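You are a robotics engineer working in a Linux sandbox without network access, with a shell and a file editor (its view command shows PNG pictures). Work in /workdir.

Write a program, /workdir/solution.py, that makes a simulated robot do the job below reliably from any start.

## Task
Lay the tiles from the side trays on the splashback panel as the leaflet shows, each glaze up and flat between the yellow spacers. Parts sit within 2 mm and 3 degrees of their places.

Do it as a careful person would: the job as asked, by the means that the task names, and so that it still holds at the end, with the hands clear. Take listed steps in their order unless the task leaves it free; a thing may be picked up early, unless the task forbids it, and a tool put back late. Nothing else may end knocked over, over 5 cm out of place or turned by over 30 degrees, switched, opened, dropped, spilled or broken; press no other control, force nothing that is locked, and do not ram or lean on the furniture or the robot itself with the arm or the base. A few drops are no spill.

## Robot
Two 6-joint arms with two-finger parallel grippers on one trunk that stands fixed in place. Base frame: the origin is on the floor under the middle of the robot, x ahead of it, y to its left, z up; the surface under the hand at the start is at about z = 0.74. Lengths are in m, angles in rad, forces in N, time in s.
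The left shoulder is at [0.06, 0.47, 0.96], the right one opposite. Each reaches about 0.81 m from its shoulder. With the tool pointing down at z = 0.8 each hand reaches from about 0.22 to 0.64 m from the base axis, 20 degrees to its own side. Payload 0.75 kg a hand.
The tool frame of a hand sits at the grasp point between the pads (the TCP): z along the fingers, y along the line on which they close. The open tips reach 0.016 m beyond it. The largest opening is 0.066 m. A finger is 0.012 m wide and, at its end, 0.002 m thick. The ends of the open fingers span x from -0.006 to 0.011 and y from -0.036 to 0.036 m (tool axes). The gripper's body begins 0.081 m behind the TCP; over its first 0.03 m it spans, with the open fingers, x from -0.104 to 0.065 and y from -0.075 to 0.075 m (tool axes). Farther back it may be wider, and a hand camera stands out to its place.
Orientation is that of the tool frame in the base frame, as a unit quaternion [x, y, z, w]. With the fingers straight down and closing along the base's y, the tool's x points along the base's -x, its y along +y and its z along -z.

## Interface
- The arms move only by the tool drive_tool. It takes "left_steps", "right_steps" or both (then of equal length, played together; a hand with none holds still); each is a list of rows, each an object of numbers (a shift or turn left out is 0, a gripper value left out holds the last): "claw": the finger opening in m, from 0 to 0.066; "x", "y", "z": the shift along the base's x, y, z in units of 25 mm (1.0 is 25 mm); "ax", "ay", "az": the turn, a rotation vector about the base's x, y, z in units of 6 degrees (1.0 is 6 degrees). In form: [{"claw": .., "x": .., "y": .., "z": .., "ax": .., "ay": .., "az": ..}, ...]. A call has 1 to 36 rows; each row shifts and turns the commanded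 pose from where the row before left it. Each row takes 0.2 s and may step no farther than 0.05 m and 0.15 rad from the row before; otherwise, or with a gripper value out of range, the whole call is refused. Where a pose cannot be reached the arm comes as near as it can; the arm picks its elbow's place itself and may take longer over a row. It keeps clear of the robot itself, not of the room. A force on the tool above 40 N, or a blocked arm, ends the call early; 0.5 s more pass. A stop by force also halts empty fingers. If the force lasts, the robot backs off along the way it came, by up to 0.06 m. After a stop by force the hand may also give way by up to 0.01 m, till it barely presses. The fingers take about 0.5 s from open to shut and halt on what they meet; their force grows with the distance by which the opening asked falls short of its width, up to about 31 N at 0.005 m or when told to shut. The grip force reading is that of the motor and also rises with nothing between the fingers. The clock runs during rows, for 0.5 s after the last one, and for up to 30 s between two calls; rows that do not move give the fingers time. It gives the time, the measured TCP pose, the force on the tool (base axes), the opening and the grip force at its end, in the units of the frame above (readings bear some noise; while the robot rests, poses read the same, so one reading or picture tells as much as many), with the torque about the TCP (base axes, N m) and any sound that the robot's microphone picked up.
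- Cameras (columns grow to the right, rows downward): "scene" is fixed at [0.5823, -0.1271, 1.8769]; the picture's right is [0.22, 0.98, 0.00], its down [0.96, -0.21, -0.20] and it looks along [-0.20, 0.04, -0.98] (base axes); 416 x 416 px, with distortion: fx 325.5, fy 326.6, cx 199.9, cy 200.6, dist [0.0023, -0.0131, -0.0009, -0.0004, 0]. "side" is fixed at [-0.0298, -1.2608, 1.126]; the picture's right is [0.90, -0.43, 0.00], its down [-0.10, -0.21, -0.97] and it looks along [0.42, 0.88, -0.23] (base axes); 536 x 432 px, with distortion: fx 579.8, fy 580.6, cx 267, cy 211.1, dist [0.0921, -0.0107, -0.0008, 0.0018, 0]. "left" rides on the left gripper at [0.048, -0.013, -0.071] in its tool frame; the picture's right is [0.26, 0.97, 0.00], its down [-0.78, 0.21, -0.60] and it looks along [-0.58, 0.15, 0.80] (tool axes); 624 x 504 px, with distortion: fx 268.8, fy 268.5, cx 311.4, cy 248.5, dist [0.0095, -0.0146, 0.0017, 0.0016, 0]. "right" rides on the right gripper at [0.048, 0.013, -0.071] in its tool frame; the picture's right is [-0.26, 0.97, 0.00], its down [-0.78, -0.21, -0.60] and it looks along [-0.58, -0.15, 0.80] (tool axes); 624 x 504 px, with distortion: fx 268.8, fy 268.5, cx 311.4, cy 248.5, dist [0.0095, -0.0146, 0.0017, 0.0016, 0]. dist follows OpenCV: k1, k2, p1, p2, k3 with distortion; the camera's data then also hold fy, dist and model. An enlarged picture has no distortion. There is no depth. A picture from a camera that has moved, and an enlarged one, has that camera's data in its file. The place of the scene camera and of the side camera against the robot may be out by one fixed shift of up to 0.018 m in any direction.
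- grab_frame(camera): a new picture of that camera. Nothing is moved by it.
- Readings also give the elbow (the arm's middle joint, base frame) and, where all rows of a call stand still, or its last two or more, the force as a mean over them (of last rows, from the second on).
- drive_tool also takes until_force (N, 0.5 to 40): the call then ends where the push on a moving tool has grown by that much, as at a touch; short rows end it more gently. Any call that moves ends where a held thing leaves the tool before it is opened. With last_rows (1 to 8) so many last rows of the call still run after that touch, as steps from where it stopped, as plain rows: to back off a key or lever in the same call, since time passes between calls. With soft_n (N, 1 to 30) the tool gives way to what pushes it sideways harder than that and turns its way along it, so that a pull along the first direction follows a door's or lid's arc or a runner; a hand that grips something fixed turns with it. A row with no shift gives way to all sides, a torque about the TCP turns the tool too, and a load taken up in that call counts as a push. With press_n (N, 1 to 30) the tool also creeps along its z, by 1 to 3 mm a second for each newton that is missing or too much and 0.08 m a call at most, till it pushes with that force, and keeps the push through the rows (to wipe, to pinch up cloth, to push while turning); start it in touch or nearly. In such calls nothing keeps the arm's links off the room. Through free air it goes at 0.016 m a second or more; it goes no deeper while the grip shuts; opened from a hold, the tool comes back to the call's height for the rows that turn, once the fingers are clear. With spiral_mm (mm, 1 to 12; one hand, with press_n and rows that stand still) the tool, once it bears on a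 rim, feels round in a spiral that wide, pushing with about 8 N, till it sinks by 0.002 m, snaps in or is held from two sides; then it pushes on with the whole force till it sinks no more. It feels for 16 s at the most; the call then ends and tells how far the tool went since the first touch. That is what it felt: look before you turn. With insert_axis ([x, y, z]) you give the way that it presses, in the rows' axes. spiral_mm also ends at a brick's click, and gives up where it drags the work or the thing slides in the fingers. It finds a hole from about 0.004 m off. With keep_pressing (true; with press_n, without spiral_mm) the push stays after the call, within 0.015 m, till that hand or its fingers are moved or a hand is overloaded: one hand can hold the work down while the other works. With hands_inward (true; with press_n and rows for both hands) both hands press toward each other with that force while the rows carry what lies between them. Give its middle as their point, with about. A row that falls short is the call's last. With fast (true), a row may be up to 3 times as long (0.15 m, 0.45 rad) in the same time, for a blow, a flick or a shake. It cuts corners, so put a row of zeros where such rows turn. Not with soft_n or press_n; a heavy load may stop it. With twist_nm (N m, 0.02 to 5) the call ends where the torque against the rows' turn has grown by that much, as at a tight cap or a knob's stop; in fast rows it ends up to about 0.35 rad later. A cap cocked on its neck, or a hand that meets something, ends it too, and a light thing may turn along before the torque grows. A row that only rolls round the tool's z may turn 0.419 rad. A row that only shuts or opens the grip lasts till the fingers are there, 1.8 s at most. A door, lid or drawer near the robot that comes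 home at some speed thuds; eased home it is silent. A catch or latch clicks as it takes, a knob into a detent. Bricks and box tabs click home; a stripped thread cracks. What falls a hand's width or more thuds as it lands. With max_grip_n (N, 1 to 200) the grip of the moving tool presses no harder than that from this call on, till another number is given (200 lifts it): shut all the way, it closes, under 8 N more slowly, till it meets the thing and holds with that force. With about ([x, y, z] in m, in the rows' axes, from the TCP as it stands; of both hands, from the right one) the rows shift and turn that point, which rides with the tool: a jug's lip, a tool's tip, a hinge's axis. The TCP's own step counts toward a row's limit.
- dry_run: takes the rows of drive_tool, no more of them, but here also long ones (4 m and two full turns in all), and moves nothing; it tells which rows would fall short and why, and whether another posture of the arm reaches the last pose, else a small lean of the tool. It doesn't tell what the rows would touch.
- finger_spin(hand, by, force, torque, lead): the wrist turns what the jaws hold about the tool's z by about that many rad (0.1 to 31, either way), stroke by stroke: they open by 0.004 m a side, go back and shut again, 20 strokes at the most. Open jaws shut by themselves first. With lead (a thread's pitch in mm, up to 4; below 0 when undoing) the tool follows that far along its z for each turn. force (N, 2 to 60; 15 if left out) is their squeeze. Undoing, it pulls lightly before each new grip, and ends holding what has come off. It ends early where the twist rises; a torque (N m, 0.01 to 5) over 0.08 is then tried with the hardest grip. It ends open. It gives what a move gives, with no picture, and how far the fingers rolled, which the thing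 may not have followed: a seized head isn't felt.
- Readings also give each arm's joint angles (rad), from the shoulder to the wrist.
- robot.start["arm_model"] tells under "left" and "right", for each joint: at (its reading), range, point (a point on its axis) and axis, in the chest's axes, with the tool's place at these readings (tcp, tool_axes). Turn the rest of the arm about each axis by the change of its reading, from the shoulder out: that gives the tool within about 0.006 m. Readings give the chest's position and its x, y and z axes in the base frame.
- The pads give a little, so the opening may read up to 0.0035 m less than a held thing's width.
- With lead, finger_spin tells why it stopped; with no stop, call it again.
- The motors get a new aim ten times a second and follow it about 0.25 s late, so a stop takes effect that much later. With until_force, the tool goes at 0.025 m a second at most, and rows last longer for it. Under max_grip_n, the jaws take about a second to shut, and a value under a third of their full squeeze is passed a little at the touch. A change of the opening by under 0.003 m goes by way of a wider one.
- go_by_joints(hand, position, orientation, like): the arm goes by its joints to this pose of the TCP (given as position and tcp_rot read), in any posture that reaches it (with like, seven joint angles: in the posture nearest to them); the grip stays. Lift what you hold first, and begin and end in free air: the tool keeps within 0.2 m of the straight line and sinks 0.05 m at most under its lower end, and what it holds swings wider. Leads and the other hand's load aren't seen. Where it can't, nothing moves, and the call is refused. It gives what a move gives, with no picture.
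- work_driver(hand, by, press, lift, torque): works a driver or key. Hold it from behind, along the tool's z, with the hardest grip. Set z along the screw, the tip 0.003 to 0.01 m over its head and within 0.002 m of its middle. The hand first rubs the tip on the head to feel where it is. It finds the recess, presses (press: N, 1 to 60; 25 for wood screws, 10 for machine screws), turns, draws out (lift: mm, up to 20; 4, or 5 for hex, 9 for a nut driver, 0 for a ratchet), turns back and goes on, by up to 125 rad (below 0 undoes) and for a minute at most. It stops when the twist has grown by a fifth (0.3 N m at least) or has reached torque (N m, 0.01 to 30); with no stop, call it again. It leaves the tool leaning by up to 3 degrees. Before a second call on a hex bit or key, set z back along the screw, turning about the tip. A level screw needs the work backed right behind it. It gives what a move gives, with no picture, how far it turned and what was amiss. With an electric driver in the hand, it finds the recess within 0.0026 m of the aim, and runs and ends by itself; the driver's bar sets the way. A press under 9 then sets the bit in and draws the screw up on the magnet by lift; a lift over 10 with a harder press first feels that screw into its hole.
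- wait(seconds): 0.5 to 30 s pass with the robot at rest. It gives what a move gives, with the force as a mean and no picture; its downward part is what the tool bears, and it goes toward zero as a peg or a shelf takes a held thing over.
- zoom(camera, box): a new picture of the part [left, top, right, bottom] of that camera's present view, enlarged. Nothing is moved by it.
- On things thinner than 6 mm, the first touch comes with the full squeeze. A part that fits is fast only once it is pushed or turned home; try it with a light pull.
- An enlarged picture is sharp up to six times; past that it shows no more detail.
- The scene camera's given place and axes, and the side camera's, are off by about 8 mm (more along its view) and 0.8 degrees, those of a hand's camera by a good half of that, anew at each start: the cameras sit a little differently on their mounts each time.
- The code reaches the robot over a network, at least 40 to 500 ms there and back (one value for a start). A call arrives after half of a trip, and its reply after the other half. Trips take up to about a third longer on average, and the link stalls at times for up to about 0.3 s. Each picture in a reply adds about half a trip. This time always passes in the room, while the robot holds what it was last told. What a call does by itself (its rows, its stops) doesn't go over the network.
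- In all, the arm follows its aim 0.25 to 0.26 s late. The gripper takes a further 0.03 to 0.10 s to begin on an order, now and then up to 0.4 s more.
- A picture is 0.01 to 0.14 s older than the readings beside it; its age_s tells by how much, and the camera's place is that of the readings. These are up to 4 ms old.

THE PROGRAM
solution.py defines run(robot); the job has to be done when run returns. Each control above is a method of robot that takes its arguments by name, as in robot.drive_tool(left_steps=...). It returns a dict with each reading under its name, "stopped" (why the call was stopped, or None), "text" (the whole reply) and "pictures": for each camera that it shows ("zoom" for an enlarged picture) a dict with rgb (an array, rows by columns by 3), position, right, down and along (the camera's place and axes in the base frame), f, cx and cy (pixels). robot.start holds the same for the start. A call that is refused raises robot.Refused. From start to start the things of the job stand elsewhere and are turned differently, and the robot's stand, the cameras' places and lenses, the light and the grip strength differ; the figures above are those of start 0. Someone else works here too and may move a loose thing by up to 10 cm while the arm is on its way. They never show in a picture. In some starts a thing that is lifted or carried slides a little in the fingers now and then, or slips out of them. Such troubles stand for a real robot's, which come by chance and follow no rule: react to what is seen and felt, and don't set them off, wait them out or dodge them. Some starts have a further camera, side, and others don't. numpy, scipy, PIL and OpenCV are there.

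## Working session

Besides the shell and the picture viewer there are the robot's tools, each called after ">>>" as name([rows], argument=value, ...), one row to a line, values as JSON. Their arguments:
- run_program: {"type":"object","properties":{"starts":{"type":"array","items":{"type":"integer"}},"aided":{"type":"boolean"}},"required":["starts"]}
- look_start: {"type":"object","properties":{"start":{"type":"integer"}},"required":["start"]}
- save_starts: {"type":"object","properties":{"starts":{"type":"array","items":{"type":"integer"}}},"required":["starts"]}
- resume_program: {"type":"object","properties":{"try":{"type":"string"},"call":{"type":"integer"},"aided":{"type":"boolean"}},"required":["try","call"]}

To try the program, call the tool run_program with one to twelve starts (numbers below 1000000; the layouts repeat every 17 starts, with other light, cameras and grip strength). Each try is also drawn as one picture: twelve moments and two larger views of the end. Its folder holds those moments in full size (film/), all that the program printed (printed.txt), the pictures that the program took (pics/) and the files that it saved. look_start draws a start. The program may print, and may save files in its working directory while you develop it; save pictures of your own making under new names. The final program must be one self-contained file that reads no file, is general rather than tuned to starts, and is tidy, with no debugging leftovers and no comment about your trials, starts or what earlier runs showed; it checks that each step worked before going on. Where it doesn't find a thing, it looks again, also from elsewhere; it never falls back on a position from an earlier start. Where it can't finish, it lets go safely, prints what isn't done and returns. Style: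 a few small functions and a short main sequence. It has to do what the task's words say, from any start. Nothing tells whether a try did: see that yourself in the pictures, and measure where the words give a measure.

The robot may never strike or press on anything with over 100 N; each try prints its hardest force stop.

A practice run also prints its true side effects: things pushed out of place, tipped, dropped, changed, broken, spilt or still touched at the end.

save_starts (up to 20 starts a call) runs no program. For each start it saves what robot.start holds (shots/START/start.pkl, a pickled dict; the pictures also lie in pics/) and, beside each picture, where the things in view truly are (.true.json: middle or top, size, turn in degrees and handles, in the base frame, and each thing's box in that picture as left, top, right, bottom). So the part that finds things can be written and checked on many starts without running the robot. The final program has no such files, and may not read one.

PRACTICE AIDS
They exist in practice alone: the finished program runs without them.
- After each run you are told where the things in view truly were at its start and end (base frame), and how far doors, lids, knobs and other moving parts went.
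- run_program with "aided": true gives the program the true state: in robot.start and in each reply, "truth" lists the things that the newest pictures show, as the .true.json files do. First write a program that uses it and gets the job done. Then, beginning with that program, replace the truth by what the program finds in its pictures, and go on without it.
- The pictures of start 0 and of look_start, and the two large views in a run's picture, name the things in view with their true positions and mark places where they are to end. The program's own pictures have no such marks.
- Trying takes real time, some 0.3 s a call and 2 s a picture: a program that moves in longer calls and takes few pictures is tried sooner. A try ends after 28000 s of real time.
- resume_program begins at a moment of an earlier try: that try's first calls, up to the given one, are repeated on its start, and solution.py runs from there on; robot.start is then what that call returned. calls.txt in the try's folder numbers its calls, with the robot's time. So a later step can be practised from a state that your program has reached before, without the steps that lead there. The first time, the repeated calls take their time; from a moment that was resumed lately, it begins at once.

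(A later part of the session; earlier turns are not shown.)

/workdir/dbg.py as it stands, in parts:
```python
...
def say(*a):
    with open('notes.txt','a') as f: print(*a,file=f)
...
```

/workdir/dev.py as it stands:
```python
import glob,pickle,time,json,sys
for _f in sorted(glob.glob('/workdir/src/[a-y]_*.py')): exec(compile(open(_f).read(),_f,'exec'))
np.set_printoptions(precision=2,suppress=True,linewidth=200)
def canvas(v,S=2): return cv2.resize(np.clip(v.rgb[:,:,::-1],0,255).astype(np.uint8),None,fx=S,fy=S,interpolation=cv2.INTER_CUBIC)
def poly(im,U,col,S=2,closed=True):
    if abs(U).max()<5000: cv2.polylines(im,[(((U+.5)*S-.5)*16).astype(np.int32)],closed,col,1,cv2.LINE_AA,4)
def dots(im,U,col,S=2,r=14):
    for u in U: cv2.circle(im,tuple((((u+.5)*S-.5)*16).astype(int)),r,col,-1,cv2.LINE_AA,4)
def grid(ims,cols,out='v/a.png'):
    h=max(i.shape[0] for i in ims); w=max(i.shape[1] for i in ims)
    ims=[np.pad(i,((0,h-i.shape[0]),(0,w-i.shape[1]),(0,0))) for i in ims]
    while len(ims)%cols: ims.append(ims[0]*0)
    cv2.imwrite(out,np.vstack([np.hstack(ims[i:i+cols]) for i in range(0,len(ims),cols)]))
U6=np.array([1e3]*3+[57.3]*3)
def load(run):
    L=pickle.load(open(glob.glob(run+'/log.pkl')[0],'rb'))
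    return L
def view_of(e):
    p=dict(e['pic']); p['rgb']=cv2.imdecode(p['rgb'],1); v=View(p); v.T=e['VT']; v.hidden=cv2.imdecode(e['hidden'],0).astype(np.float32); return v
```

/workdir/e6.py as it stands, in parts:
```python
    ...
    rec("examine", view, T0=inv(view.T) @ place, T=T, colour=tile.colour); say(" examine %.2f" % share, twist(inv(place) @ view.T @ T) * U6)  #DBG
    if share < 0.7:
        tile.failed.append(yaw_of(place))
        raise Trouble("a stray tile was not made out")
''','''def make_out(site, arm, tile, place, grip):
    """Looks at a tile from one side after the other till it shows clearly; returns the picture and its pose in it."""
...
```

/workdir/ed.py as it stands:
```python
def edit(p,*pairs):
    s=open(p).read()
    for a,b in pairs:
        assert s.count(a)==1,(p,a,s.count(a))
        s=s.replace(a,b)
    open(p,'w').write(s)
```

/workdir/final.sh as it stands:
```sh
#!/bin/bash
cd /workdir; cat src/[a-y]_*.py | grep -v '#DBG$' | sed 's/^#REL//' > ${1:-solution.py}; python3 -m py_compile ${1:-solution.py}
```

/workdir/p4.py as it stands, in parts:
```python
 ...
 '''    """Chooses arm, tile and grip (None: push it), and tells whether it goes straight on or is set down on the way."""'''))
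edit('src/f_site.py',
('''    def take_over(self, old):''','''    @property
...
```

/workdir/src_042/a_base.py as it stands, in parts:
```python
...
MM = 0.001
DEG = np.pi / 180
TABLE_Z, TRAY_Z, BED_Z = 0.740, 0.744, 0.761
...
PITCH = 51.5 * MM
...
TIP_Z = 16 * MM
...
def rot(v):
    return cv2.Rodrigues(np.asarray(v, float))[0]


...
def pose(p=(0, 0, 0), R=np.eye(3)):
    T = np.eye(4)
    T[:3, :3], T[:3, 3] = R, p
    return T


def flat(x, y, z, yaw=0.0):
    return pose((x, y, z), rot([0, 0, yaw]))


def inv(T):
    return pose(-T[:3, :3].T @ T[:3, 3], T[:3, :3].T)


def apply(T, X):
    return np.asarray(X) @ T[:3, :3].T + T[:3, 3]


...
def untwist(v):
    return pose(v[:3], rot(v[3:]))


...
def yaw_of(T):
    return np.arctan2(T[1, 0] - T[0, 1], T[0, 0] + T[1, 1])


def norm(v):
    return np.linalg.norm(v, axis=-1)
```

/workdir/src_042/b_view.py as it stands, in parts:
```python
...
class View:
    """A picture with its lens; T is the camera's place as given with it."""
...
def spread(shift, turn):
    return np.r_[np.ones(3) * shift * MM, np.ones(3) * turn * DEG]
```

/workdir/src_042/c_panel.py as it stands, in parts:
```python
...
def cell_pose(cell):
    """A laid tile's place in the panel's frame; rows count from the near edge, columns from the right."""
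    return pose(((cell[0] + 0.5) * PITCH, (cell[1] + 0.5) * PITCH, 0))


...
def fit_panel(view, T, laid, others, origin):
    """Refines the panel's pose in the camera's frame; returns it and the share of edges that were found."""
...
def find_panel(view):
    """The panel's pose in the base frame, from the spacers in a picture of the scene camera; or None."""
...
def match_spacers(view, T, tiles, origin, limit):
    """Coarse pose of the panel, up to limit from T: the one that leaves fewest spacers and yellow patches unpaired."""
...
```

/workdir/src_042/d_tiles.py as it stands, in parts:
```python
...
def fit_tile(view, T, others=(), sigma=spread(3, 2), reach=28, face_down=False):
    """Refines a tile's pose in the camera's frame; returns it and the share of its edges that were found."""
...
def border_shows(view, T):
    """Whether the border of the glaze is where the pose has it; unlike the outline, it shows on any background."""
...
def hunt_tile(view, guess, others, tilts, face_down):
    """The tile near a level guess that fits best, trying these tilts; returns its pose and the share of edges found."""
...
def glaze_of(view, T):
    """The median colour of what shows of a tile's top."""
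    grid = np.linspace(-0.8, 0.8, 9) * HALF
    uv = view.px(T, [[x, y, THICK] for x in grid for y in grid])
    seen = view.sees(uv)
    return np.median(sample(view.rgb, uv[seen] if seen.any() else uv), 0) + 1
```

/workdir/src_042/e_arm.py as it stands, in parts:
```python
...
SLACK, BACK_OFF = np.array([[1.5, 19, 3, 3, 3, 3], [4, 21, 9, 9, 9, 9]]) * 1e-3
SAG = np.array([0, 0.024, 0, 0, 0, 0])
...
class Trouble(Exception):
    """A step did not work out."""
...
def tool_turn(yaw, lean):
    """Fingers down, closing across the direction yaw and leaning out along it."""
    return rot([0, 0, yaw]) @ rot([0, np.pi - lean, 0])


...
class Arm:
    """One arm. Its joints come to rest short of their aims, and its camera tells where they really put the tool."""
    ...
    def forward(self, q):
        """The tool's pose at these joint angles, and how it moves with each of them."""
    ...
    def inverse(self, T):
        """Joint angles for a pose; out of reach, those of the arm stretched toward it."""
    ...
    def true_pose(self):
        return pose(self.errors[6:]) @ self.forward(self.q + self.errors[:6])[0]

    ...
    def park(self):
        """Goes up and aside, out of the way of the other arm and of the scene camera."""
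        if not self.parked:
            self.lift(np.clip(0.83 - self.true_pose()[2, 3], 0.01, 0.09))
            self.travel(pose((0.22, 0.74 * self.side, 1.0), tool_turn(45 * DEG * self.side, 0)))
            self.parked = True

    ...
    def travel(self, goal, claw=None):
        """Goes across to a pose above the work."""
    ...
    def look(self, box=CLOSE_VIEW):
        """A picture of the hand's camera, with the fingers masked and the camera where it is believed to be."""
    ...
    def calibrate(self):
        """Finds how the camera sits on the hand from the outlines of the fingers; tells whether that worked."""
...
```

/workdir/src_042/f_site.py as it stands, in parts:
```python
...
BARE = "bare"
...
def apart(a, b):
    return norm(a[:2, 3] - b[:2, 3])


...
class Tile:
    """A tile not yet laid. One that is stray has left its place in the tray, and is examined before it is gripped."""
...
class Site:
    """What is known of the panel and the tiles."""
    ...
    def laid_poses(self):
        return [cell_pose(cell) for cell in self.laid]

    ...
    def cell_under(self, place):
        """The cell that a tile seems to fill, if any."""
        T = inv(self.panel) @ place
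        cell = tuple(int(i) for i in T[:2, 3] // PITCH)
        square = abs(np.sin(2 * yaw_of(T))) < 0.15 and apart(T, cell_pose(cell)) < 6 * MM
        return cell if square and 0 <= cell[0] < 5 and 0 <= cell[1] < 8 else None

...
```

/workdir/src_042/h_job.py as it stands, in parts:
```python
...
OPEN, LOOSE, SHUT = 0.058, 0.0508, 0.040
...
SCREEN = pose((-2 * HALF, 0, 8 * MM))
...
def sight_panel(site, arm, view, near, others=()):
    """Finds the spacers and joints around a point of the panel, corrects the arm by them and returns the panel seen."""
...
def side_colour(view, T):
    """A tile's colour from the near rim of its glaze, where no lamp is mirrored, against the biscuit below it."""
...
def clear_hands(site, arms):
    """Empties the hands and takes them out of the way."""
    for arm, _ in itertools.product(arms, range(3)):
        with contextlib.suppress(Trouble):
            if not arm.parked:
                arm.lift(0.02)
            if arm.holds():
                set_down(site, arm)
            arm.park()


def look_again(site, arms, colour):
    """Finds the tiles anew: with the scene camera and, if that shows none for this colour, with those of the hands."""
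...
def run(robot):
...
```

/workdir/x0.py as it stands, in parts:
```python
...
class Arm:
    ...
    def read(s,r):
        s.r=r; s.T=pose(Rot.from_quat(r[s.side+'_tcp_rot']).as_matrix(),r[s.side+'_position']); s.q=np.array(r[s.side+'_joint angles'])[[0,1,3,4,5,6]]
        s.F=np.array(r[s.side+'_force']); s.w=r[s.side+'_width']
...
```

View /workdir/v/a.png

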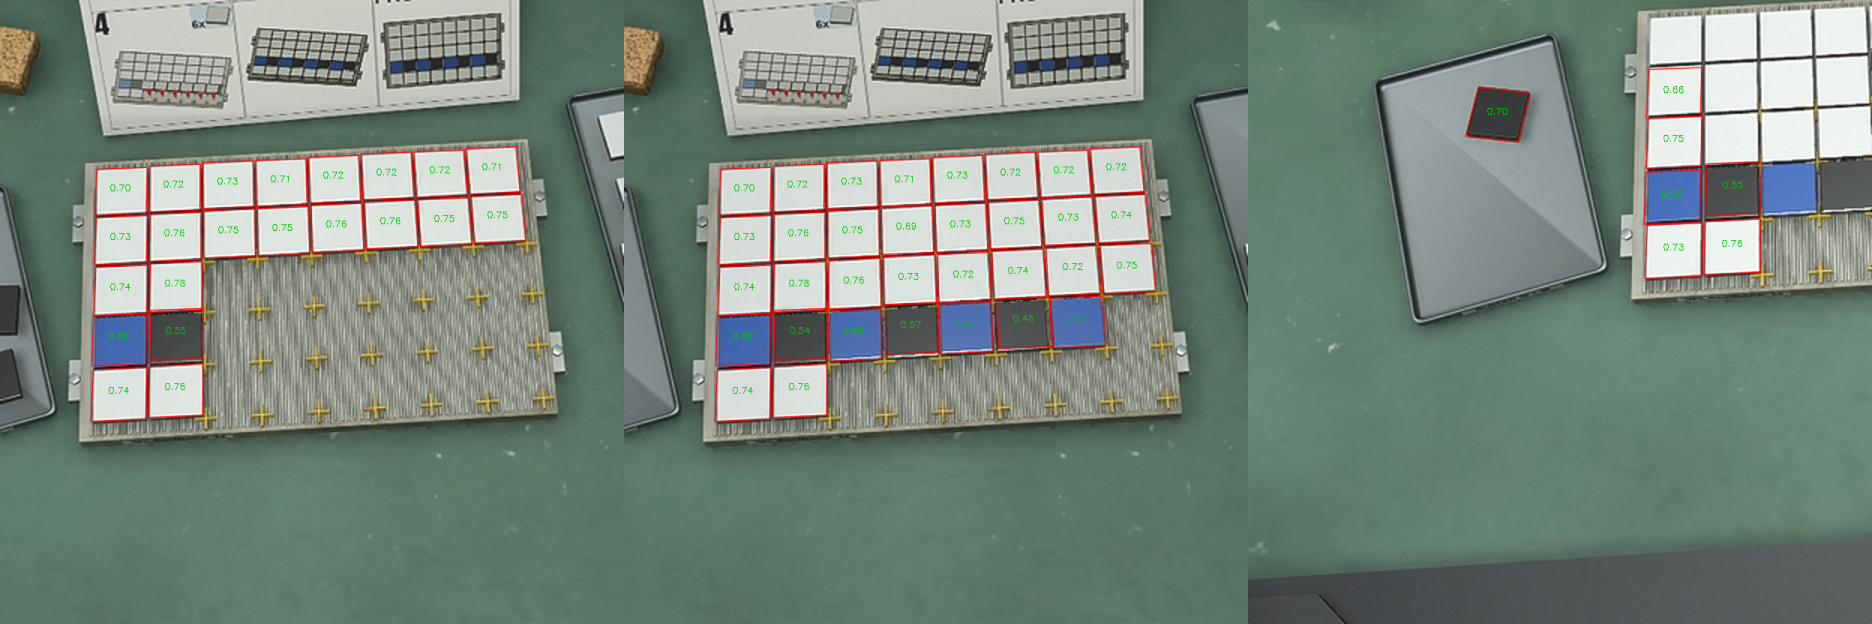

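```bash
cd /workdir; cat > t58.py <<'EOF'
from dev import *
import re
rows=[]
for f in sorted(glob.glob('runs/02[6-9]_*/notes.txt')+glob.glob('runs/03[38]_*/notes.txt')+glob.glob('runs/042_*/notes.txt')):
    t=open(f).read()
    n=len(re.findall('left the tool|slipped out',t))
    on=[np.array(m.split(),float) for m in re.findall(r'on panel \[(.*?)\]',t)]
    on=[o for o in on if -20<o[0]<270 and -20<o[1]<430]
    rows.append((f,n,on))
print('runs',len(rows),'slips',sum(r[1] for r in rows))
for f,n,on in rows:
    for o in on: print(f[5:-10],o.round(0), 'off cell', ((o[:2]%51.5)-25.75).round(0))
EOF
python3 t58.py
```

```text
runs 84 slips 146
026_start45 [ 77. 283.  -0.   0.   1. -90.] off cell [-0.  0.]
026_start47 [129. 283.   0.  -0.   0. -90.] off cell [-0.  0.]
026_start54 [138.  17.   5.  -1. -13.  -1.] off cell [ 9. -9.]
026_start60 [  7. 232.   4.  -1.   9.   0.] off cell [-19.   1.]
027_start66 [26. 77. -0. -0. -1. -0.] off cell [-0. -0.]
027_start70 [119. 215.   6. -12. -12. -96.] off cell [ -9. -17.]
027_start70 [ 79. 185.   2.   5.  -0.  -2.] off cell [1. 5.]
028_start73 [129.  78.  -0.  -0.  -0.  -0.] off cell [0. 0.]
028_start73 [ 49. 145.   2.   8. -12.  86.] off cell [23. 16.]
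028_start76 [127.  16.   3.  -5.   0.   8.] off cell [-1. -9.]
028_start76 [ 75. 131.   7.   0.  -0.  -0.] off cell [-2.  2.]
028_start79 [ 26. 232.   0.  -1.   0.  -0.] off cell [-0. -0.]
028_start79 [23. 28.  7. -0.  1.  0.] off cell [-3.  2.]
028_start81 [104. 120.   3.  -7.   7.  92.] off cell [-24.  -9.]
028_start81 [ 40.  -0.   6.   2. -14.   8.] off cell [14. 26.]
028_start82 [125. 241.   5.  11. -11.  88.] off cell [-4. 10.]
029_start86 [ 94. 247.   3.  -0. -24.   1.] off cell [16. 15.]
029_start86 [ 94. 247.   3.  -0. -23.   1.] off cell [16. 15.]
029_start87 [  9. 386.   9.   0.   0.  -6.] off cell [-17.  -1.]
029_start87 [ 41.  17.   6.  -1. -24.   5.] off cell [15. -9.]
029_start92 [151. 146.  10.   0. -37.   1.] off cell [22. 17.]
029_start92 [155. 146.   9.  -0. -23.   2.] off cell [-26.  17.]
029_start92 [ 87.  35.   1.   8.  -3. -30.] off cell [10.  9.]
033_start101 [ 78. 180.  -0.  -0.   0.  -0.] off cell [ 1. -0.]
033_start101 [ 69.  71.   1.   3.   8. -74.] off cell [-8. -7.]
033_start101 [ 69.  72.   3.  -4.   1. -75.] off cell [-8. -5.]
033_start101 [78. 84.  6. 12.  2.  4.] off cell [1. 7.]
033_start101 [78. 70.  2. -6.  0.  2.] off cell [ 1. -8.]
033_start101 [ 49.  95.   8.  -0. -14.   0.] off cell [24. 18.]
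033_start104 [-17. 190.  -5.   3. -43.   7.] off cell [ 8. 10.]
033_start105 [126. 232.   2.   0.   6.   0.] off cell [-2.  0.]
033_start105 [128.  18.   3.  -6.   0.   7.] off cell [-1. -8.]
033_start109 [129.  26.  -0.  -0.  -0.  -0.] off cell [ 0. -0.]
033_start109 [ 22. 136.   5.   6.   3.  -4.] off cell [-4.  7.]
033_start96 [28. 79.  1.  0. -0. -5.] off cell [2. 1.]
033_start99 [129.  21.   2.  -6.  -1.  -1.] off cell [-0. -5.]
033_start99 [ 91. 314.   9.   0.   1.  -7.] off cell [ 14. -20.]
033_start99 [ 38. 119.   6.  -1. -12.  13.] off cell [ 13. -10.]
038_start111 [ 37.  91.   3.   4.  -4. -13.] off cell [12. 13.]
038_start117 [ 46.  81.   7.  -0. -13.  -1.] off cell [20.  4.]
038_start117 [30. 77.  2. -1. -7.  0.] off cell [4. 0.]
042_start124 [ 73. 336.   9.  -0.   1.   0.] off cell [-4.  1.]
042_start127 [129. 129.  -0.  -0.  -0.   0.] off cell [0. 0.]
042_start127 [ 31. 373.   9.  -0.  -1.   6.] off cell [  5. -13.]
042_start127 [ 27. 177.   2.  -5.  -0.   2.] off cell [ 1. -3.]
042_start45 [ 76. 265.   7. -13. -13. -89.] off cell [ -1. -18.]
042_start54 [135.  86.   5.  -0. -12. -10.] off cell [7. 9.]
042_start54 [129.  77.  -0.  -0.  -0.   0.] off cell [ 0. -0.]
042_start60 [ 50. 205.   4.   0.  -0.  -5.] off cell [24. 25.]
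042_start60 [133. 127.   5.  -0. -11. -10.] off cell [ 5. -2.]
042_start66 [ 18.  81.   3.  -3.   6. -80.] off cell [-8.  4.]
042_start66 [76. 28.  6. -1. -1.  0.] off cell [-2.  2.]
042_start79 [ 28. 246.   3.   8.  -1. -15.] off cell [ 2. 14.]
042_start92 [ 65. 103.   9.  22.  -0.   2.] off cell [-13. -25.]
```

```bash
cd /workdir; cat > t59.py <<'EOF'
from dev import *
from multiprocessing import Pool
def one(r):
    L=load(r); S=[e for e in L if e['tag']=='survey']
    P=find_panel(view_of(S[0]))
    if P is None: return []
    out=[]
    for e in S:
        for s,p,g in e['found']:
            T=inv(P)@p; c=tuple(int(i) for i in T[:2,3]//PITCH)
            if 0<=c[0]<5 and 0<=c[1]<8 and abs(np.sin(2*yaw_of(T)))<.15:
                d=(T-cell_pose(c))[:2,3]*1e3
                if norm(d)<12: out.append((r[5:],c,d,s,e is S[0], abs(np.sin(2*yaw_of(T)))))
    return out
if __name__=='__main__':
    R=sum(Pool(6).map(one,sorted(glob.glob('runs/038_*')+glob.glob('runs/042_*'))),[])
    for name,sel in (('white',lambda c:c[0]!=1),('blue',lambda c:c[0]==1 and c[1]%2),('black',lambda c:c[0]==1 and not c[1]%2)):
        d=np.array([norm(o[2]) for o in R if sel(o[1])]); y=np.array([o[5] for o in R if sel(o[1])]); print(name,len(d),np.percentile(d,[50,90,99,99.9,100]),np.percentile(y,[50,99,100]))
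    print([(o[0],o[1],o[2].round(1).tolist(),round(float(o[3]),2)) for o in R if norm(o[2])>5.7][:30])
EOF
python3 t59.py; nproc
```

```text
white 5657 [1.4  2.89 5.32 6.45 6.74] [0.01 0.04 0.11]
blue 793 [1.61 3.2  5.03 5.13 5.13] [0.01 0.04 0.04]
black 766 [2.69 4.07 6.01 6.63 6.63] [0.01 0.04 0.1 ]
[('042_start124', (3, 7), [-3.3, -4.7], 0.73), ('042_start124', (4, 7), [-4.4, -4.2], 0.7), ('042_start124', (1, 6), [3.8, -4.6], 0.55), ('042_start124', (0, 7), [1.1, -5.8], 0.73), ('042_start124', (3, 7), [-5.2, -4.3], 0.66), ('042_start124', (1, 6), [3.4, -4.7], 0.53), ('042_start124', (3, 7), [-3.3, -4.7], 0.73), ('042_start124', (4, 7), [-4.4, -4.2], 0.7), ('042_start124', (1, 6), [3.8, -4.6], 0.54), ('042_start124', (0, 7), [1.1, -5.8], 0.73), ('042_start124', (3, 7), [-5.2, -4.3], 0.66), ('042_start124', (1, 6), [3.4, -5.7], 0.55), ('042_start124', (3, 7), [-3.3, -4.7], 0.73), ('042_start124', (4, 7), [-4.4, -4.2], 0.7), ('042_start124', (0, 7), [1.1, -5.8], 0.73), ('042_start124', (3, 7), [-5.2, -4.3], 0.66), ('042_start124', (1, 6), [3.4, -5.7], 0.55), ('042_start124', (3, 7), [-3.3, -4.7], 0.73), ('042_start124', (4, 7), [-4.4, -4.2], 0.7), ('042_start124', (0, 7), [1.1, -5.8], 0.73), ('042_start124', (3, 7), [-5.2, -4.3], 0.66), ('042_start124', (1, 6), [3.4, -5.7], 0.55), ('042_start124', (3, 7), [-3.3, -4.7], 0.73), ('042_start124', (4, 7), [-4.4, -4.2], 0.7), ('042_start124', (1, 6), [3.8, -4.6], 0.54), ('042_start124', (0, 7), [1.1, -5.8], 0.73), ('042_start124', (3, 7), [-5.2, -4.3], 0.66), ('042_start124', (1, 6), [3.4, -5.7], 0.55), ('042_start45', (1, 6), [-1.6, 5.8], 0.31), ('042_start45', (1, 6), [-1.6, 5.8], 0.31)]
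2
```

```bash
cd /workdir; python3 - <<'EOF'
from ed import edit
edit('src/f_site.py',("apart(T, cell_pose(cell)) < 6 * MM","apart(T, cell_pose(cell)) < 8 * MM"))
EOF
cat > t60.py <<'EOF'
from dev import *
import traceback, warnings, collections
warnings.simplefilter('error')
L=load('runs/042_start45'); dice=np.random.default_rng(int(sys.argv[1]))
E=[e for e in L if e['tag'] in('spot','pick','held','lay','laid','examine')]
S=[e for e in L if e['tag']=='survey']; P=find_panel(view_of(S[0]))
laid=[cell_pose((r,c)) for r in range(5) for c in range(8) if r>1 or c>5]
errs=collections.Counter(); t0=time.time(); n=0
while time.time()-t0<200:
    e=E[dice.integers(len(E))]; v=view_of(e); n+=1
    mode=dice.integers(5)
    if mode==0:
        p=dict(e['pic']); p['rgb']=np.full(v.rgb.shape,dice.choice([0,128,255]),np.uint8); w=View(p); w.T=v.T; w.hidden=v.hidden; v=w
    s=dice.choice([.005,.03,.1,.3]); a=dice.choice([.05,.5,1.5])
    T=pose(np.array([0,0,.09])+dice.normal(0,s,3),rot([2.4,0,0])@rot(dice.normal(0,a,3)))
    G=inv(v.T)@P@untwist(np.r_[dice.normal(0,s,3),dice.normal(0,a/5,3)]); near=cell_pose((dice.integers(3),dice.integers(6)))[:3,3]
    fd=bool(dice.integers(2))
    for name,f in (('fit',lambda:fit_tile(v,T,[SCREEN],spread(4,4),40,fd)),('hunt',lambda:hunt_tile(v,T,[T@SCREEN],(12*DEG,) if n%8==0 else (),fd)),('border',lambda:border_shows(v,T)),('col',lambda:side_colour(v,T)),('glaze',lambda:glaze_of(v,T)),
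        ('panel',lambda:fit_panel(v,G,laid,[cell_pose((1,2))],near)),('match',lambda:match_spacers(v,G,laid,near,.02)),('find',lambda:find_panel(v) if n%10==0 else 0)):
        try:
            r=f()
            if name in('fit','hunt','panel') and not (np.isfinite(r[0]).all() and np.isfinite(r[1])): errs[name,'nan']+=1
        except Exception as x:
            tb=traceback.extract_tb(x.__traceback__); fr=[t for t in tb if 'src/' in t.filename][-1]
            errs[name,type(x).__name__,str(x)[:60],fr.name,fr.lineno,mode==0]+=1
print(n); [print(k,c) for k,c in errs.items()]
EOF
python3 t60.py 1 & python3 t60.py 2; wait
```

```text
381
382Exception ignored in: <_io.FileIO name='runs/042_start45/log.pkl' mode='rb' closefd=True>
Traceback (most recent call last):
  File "/workdir/dev.py", line 16, in load
    L=pickle.load(open(glob.glob(run+'/log.pkl')[0],'rb'))
ResourceWarning: unclosed file <_io.BufferedReader name='runs/042_start45/log.pkl'>
Exception ignored in: <_io.FileIO name='runs/042_start45/log.pkl' mode='rb' closefd=True>
Traceback (most recent call last):
  File "/workdir/dev.py", line 16, in load
    L=pickle.load(open(glob.glob(run+'/log.pkl')[0],'rb'))
ResourceWarning: unclosed file <_io.BufferedReader name='runs/042_start45/log.pkl'>
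```

```bash
cd /workdir; ./final.sh /tmp/fin.py; cat > t61.py <<'EOF'
import pickle,sys,time,traceback,collections,types,io,contextlib as cl,warnings
start=pickle.load(open('shots/1001/start.pkl','rb'))
exec(compile(open('/tmp/fin.py').read(),'/tmp/fin.py','exec'))
warnings.simplefilter('error')
cover=collections.Counter()
class Refused(Exception): pass
class Robot:
    Refused=Refused
    def __init__(s):
        s.start=start; s.r={k:v for k,v in start.items() if k!='pictures'}; s.calls=0
        s.T={n:pose(start[n+'_position'],Rotation.from_quat(start[n+'_tcp_rot']).as_matrix()) for n in('left','right')}
    def drive_tool(s,**k):
        s.calls+=1; n='left' if 'left_steps' in k else 'right'; rows=k[n+'_steps']; why=None
        assert 1<=len(rows)<=36
        for row in rows:
            d=np.array([row[a] for a in('x','y','z')])*.025; w=np.array([row[a] for a in('ax','ay','az')])*6*DEG
            assert np.isfinite(d).all() and np.isfinite(w).all() and norm(d)<=.05 and norm(w)<=.15 and 0<=row.get('claw',0)<=.066
            T=s.T[n]; s.T[n]=pose(T[:3,3]+d,rot(w)@T[:3,:3])
            if 'claw' in row: s.r[n+'_width']=.047 if row['claw']==SHUT and dice.random()<.93 else row['claw']
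            if dice.random()<P_STOP:
                why='the force on the tool passed its limit' if dice.random()<.5 else 'the held thing left the tool'
                if 'left the' in why: s.r[n+'_width']=min(s.r[n+'_width'],.04)
                break
        a=ARMS[n]; q=a.inverse(s.T[n]); T=a.forward(q+SAG*(.5 if why else 1)-(0 if why else a.way*SLACK))[0]
        LOW[0]=min(LOW[0],apply(T,[0,0,TIP_Z])[2])
        s.r[n+'_position']=T[:3,3]; s.r[n+'_tcp_rot']=Rotation.from_matrix(T[:3,:3]).as_quat()
        return dict(s.r,stopped=why)
ARMS={}; LOW=[1]
_ai=Arm.__init__
def ai(s,r,n): _ai(s,r,n); ARMS[n]=s
Arm.__init__=ai
Arm.look=lambda s,box=0: types.SimpleNamespace(T=s.true_pose()@s.mount)
Arm.calibrate=lambda s: dice.random()<.9
def share(): return 1. if dice.random()>P_BAD else dice.random()
def jig(T,a=.1): return T@untwist(dice.normal(0,1,6)*spread(a,a))
fit_tile=lambda v,T,*a,**k:(jig(T),share())
hunt_tile=lambda v,T,o,tilts,fd:(jig(T,8 if tilts else .5),share())
fit_panel=lambda v,T,*a:(T,share())
match_spacers=lambda v,T,*a:T
border_shows=lambda *a: dice.random()<.9
side_colour=lambda v,T: dice.choice(['white','white','white','blue','black',BARE])
def lp(s): s.panel=flat(.418,-.216,BED_Z,.01)
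Site.locate_panel=lp
def rnd(): return flat(dice.uniform(.1,.9),dice.uniform(-.7,.7),dice.choice([TRAY_Z,BED_Z]),dice.uniform(0,1.57))
def all_tiles(s):
    laid=[Tile(s.panel@cell_pose(c),'white') for c in s.laid if dice.random()<.98]
    if not s.shown:
        return laid+[Tile(flat(.4+.072*i,-.5+.072*j,TRAY_Z),'white') for i in range(4) for j in range(3) if dice.random()<KEEP]+[Tile(flat(.4+.072*i,.3+.072*j,TRAY_Z),['black','blue'][j]) for i in range(3) for j in range(2) if dice.random()<KEEP]
    out=[Tile(t.shown,t.colour,steep=t.steep,stray=t.steep) for t in s.loose if dice.random()<.9]
    for _ in range(dice.integers(3)):
        st=dice.random()<.2; out.append(Tile(rnd(),dice.choice(['white','blue','black',BARE]),stray=st,steep=st))
    return laid+out
Site.all_tiles=all_tiles
Site.squares=lambda s,v,m,r:[(1,m,0)] if dice.random()<.05 else []
for name in('stroke','way_out','turn_over','set_down','search_closely','lay','examine'):
    def wrap(f,name=name):
        def g(*a): cover[name]+=1; return f(*a)
        return g
    globals()[name]=wrap(globals()[name])
t0=time.time(); seed=int(sys.argv[1])*1000; errs=collections.Counter()
while time.time()-t0<450:
    seed+=1; dice=np.random.default_rng(seed); P_STOP=dice.choice([0,.002,.02]); P_BAD=dice.choice([0,.05,.3]); KEEP=dice.choice([1,.5,.1,0]); r=Robot(); o=io.StringIO(); LOW[0]=1
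    try:
        with cl.redirect_stdout(o): run(r)
    except Exception as x:
        fr=traceback.extract_tb(x.__traceback__)[-3:]; errs[type(x).__name__,str(x)[:60],tuple((f.name,f.lineno) for f in fr)]+=1
    print(seed,r.calls,'%.3f'%LOW[0],o.getvalue()[:70].split('\n')[0])
print(cover); [print(k,c) for k,c in errs.items()]
EOF
python3 t61.py 1 > o1.txt 2>&1 & python3 t61.py 2 > o2.txt 2>&1; wait; tail -22 o1.txt | cut -c1-250; tail -8 o2.txt | cut -c1-250
```

```text
1001 11 0.812 Not done: 18 tiles are not laid, as the force on the tool passed its l
1002 663 0.738 Not done: 14 tiles are not laid, as the held thing left the tool.
1003 1035 0.734 Not done: 3 tiles are not laid, as the fingers did not close on a tile
1004 13 0.978 Not done: 18 tiles are not laid, as the force on the tool passed its l
1005 959 0.732 Not done: 2 tiles are not laid, as no black tile can be brought to its
1006 17 0.811 Not done: 18 tiles are not laid, as the force on the tool passed its l
1007 1139 0.742 Not done: 1 tiles are not laid, as the fingers did not close on a tile
1008 525 0.731 Not done: 13 tiles are not laid, as the fingers did not close on a til
1009 13 0.975 Not done: 18 tiles are not laid, as the force on the tool passed its l
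1010 11 0.812 Not done: 18 tiles are not laid, as the held thing left the tool.
1011 1170 0.734 Not done: 9 tiles are not laid, as no blue tile can be brought to its 
Counter({'set_down': 282, 'stroke': 273, 'examine': 245, 'way_out': 189, 'lay': 70, 'search_closely': 40, 'turn_over': 12})
2012 11 0.812 Not done: 18 tiles are not laid, as the held thing left the tool.
2013 611 0.730 Not done: 7 tiles are not laid, as the force on the tool passed its li
2014 330 0.744 Not done: 16 tiles are not laid, as a tile is not where it was.
2015 13 0.895 Not done: 18 tiles are not laid, as the force on the tool passed its l
2016 325 0.744 Not done: 15 tiles are not laid, as a stray tile was not made out.
2017 547 0.742 Not done: 13 tiles are not laid, as no blue tile can be brought to its
2018 1073 0.743 Not done: 4 tiles are not laid, as no blue tile can be brought to its 
Counter({'set_down': 274, 'examine': 240, 'stroke': 166, 'way_out': 105, 'lay': 72, 'search_closely': 50, 'turn_over': 9})
```

```bash
cd /workdir; grep -n "def check_camera" -A34 src/h_job.py
```

```text
285:def check_camera(site, arm):
286-    """Finds how the hand's camera sits, with the bare table behind the fingers."""
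287-    front = site.free_spot()[0, 3]
288-    for dx, y, z in ((-0.08, 0.1, 0.83), (-0.06, 0.16, 0.86), (-0.1, 0.02, 0.82)):
289-        arm.travel(pose((max(front + dx, 0.27), y * arm.side, z), tool_turn(0, 0)))
290-        if arm.calibrate():
291-            return
292-    raise Trouble("the fingers of the %s hand were not seen" % arm.name)
293-
294-
295-def take_bearings(site, arm):
296-    """Finds where the hand really is by the whole pattern of the spacers, while no new tile covers them."""
297-    for row, column, height in ((0, 3 + arm.side, 0.10), (-1, 3 + 2 * arm.side, 0.08), (1, 3 + arm.side, 0.09)):
298-        arm.travel(site.panel @ cell_pose((row, column)) @ pose((0, 0, height), tool_turn(0, 28 * DEG)))
299-        view, near = arm.look(None), cell_pose((1, column))[:3, 3]
300-        view.T = site.panel @ inv(match_spacers(view, inv(view.T) @ site.panel, site.laid_poses(), near, 0.061))
301-        try:
302-            sight_panel(site, arm, view, near)
303-        except Trouble:
304-            continue
305-        say("first fix", arm.name, view.note, arm.errors * 1e3)  #DBG
306-        arm.bearings = list(arm.recent)
307-        return arm.park()
308-    raise Trouble("the %s hand's camera did not find the panel" % arm.name)
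309-
310-
311-def search_closely(site, arm, colour):
312-    """Looks over the table with the hand's camera for a tile that the scene camera does not show."""
313-    for x, y in ((0.42, 0.48), (0.54, 0.48), (0.66, 0.48), (0.66, 0.31), (0.53, 0.31), (0.4, 0.3), (0.35, 0.1)):
314-        middle = flat(x, y * arm.side, TRAY_Z)
315-        arm.travel(middle @ pose((-0.1, 0, 0.17), tool_turn(0, 22 * DEG)), OPEN)
316-        for _, place, _ in site.squares(arm.look(None), middle, 0.15):
317-            say("  close", twist(place)[:2] * 1e3, "%.0f" % min(apart(place, other) * 1e3 for other in site.obstacles()))  #DBG
318-            if all(apart(place, other) > 0.045 for other in site.obstacles()):
319-                site.loose.append(Tile(place, colour, stray=True))
```

```bash
cd /workdir; python3 - <<'EOF'
from ed import edit
edit('src/h_job.py',('''        arm.travel(pose((max(front + dx, 0.27), y * arm.side, z), tool_turn(0, 0)))
        if arm.calibrate():
            return
''','''        with contextlib.suppress(Trouble):
            arm.travel(pose((max(front + dx, 0.27), y * arm.side, z), tool_turn(0, 0)))
            return arm.calibrate()
'''),('''        arm.travel(site.panel @ cell_pose((row, column)) @ pose((0, 0, height), tool_turn(0, 28 * DEG)))
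        view, near = arm.look(None), cell_pose((1, column))[:3, 3]
        view.T = site.panel @ inv(match_spacers(view, inv(view.T) @ site.panel, site.laid_poses(), near, 0.061))
        try:
            sight_panel(site, arm, view, near)
        except Trouble:
            continue
        say("first fix", arm.name, view.note, arm.errors * 1e3)  #DBG
        arm.bearings = list(arm.recent)
        return arm.park()
''','''        with contextlib.suppress(Trouble):
            arm.travel(site.panel @ cell_pose((row, column)) @ pose((0, 0, height), tool_turn(0, 28 * DEG)))
            view, near = arm.look(None), cell_pose((1, column))[:3, 3]
            view.T = site.panel @ inv(match_spacers(view, inv(view.T) @ site.panel, site.laid_poses(), near, 0.061))
            sight_panel(site, arm, view, near)
            say("first fix", arm.name, view.note, arm.errors * 1e3)  #DBG
            arm.bearings = list(arm.recent)
            return arm.park()
'''))
EOF
grep -n "def calibrate" -A18 src/e_arm.py
```

```text
265:    def calibrate(self):
266-        """Finds how the camera sits on the hand from the outlines of the fingers; tells whether that worked."""
267-        views, widths = [], []
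268-        for claw in (0.03, 0.06):
269-            self.drive([self.aim] * 4, claw)
270-            views.append(self.look(FINGER_VIEW))
271-            views[-1].hidden[:] = 0
272-            widths.append(self.width)
273-        T, share = fit_fingers(views, widths, inv(self.mount))
274-        if share > 0.7:
275-            self.mount = inv(T)
276-        return share > 0.7
```

```bash
cd /workdir; python3 - <<'EOF'
from ed import edit
edit('src/e_arm.py',('''from the outlines of the fingers; tells whether that worked."""''','''from the outlines of the fingers."""'''),
('''        if share > 0.7:
            self.mount = inv(T)
        return share > 0.7
''','''        if share < 0.7:
            raise Trouble("the fingers were not seen")
        self.mount = inv(T)
'''))
EOF
./final.sh /tmp/fin.py; python3 lint.py /tmp/fin.py; ./mk.sh
```

```text
lines 1569 longest 120
functions 155 longest [(26, 'search_tile'), (25, 'square_scores'), (25, 'fit_fingers'), (24, 'next_move'), (23, 'bring_tile'), (20, 'survey'), (20, 'find_panel'), (19, 'steep_tiles')]
unused def run
['        print("Not done: %d tiles are not laid, as %s." % (40 - len(site.laid), trouble))', '        print("Not done: the %s tile of row %d, column %d." % (site.colours[cell], *cell))']
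```

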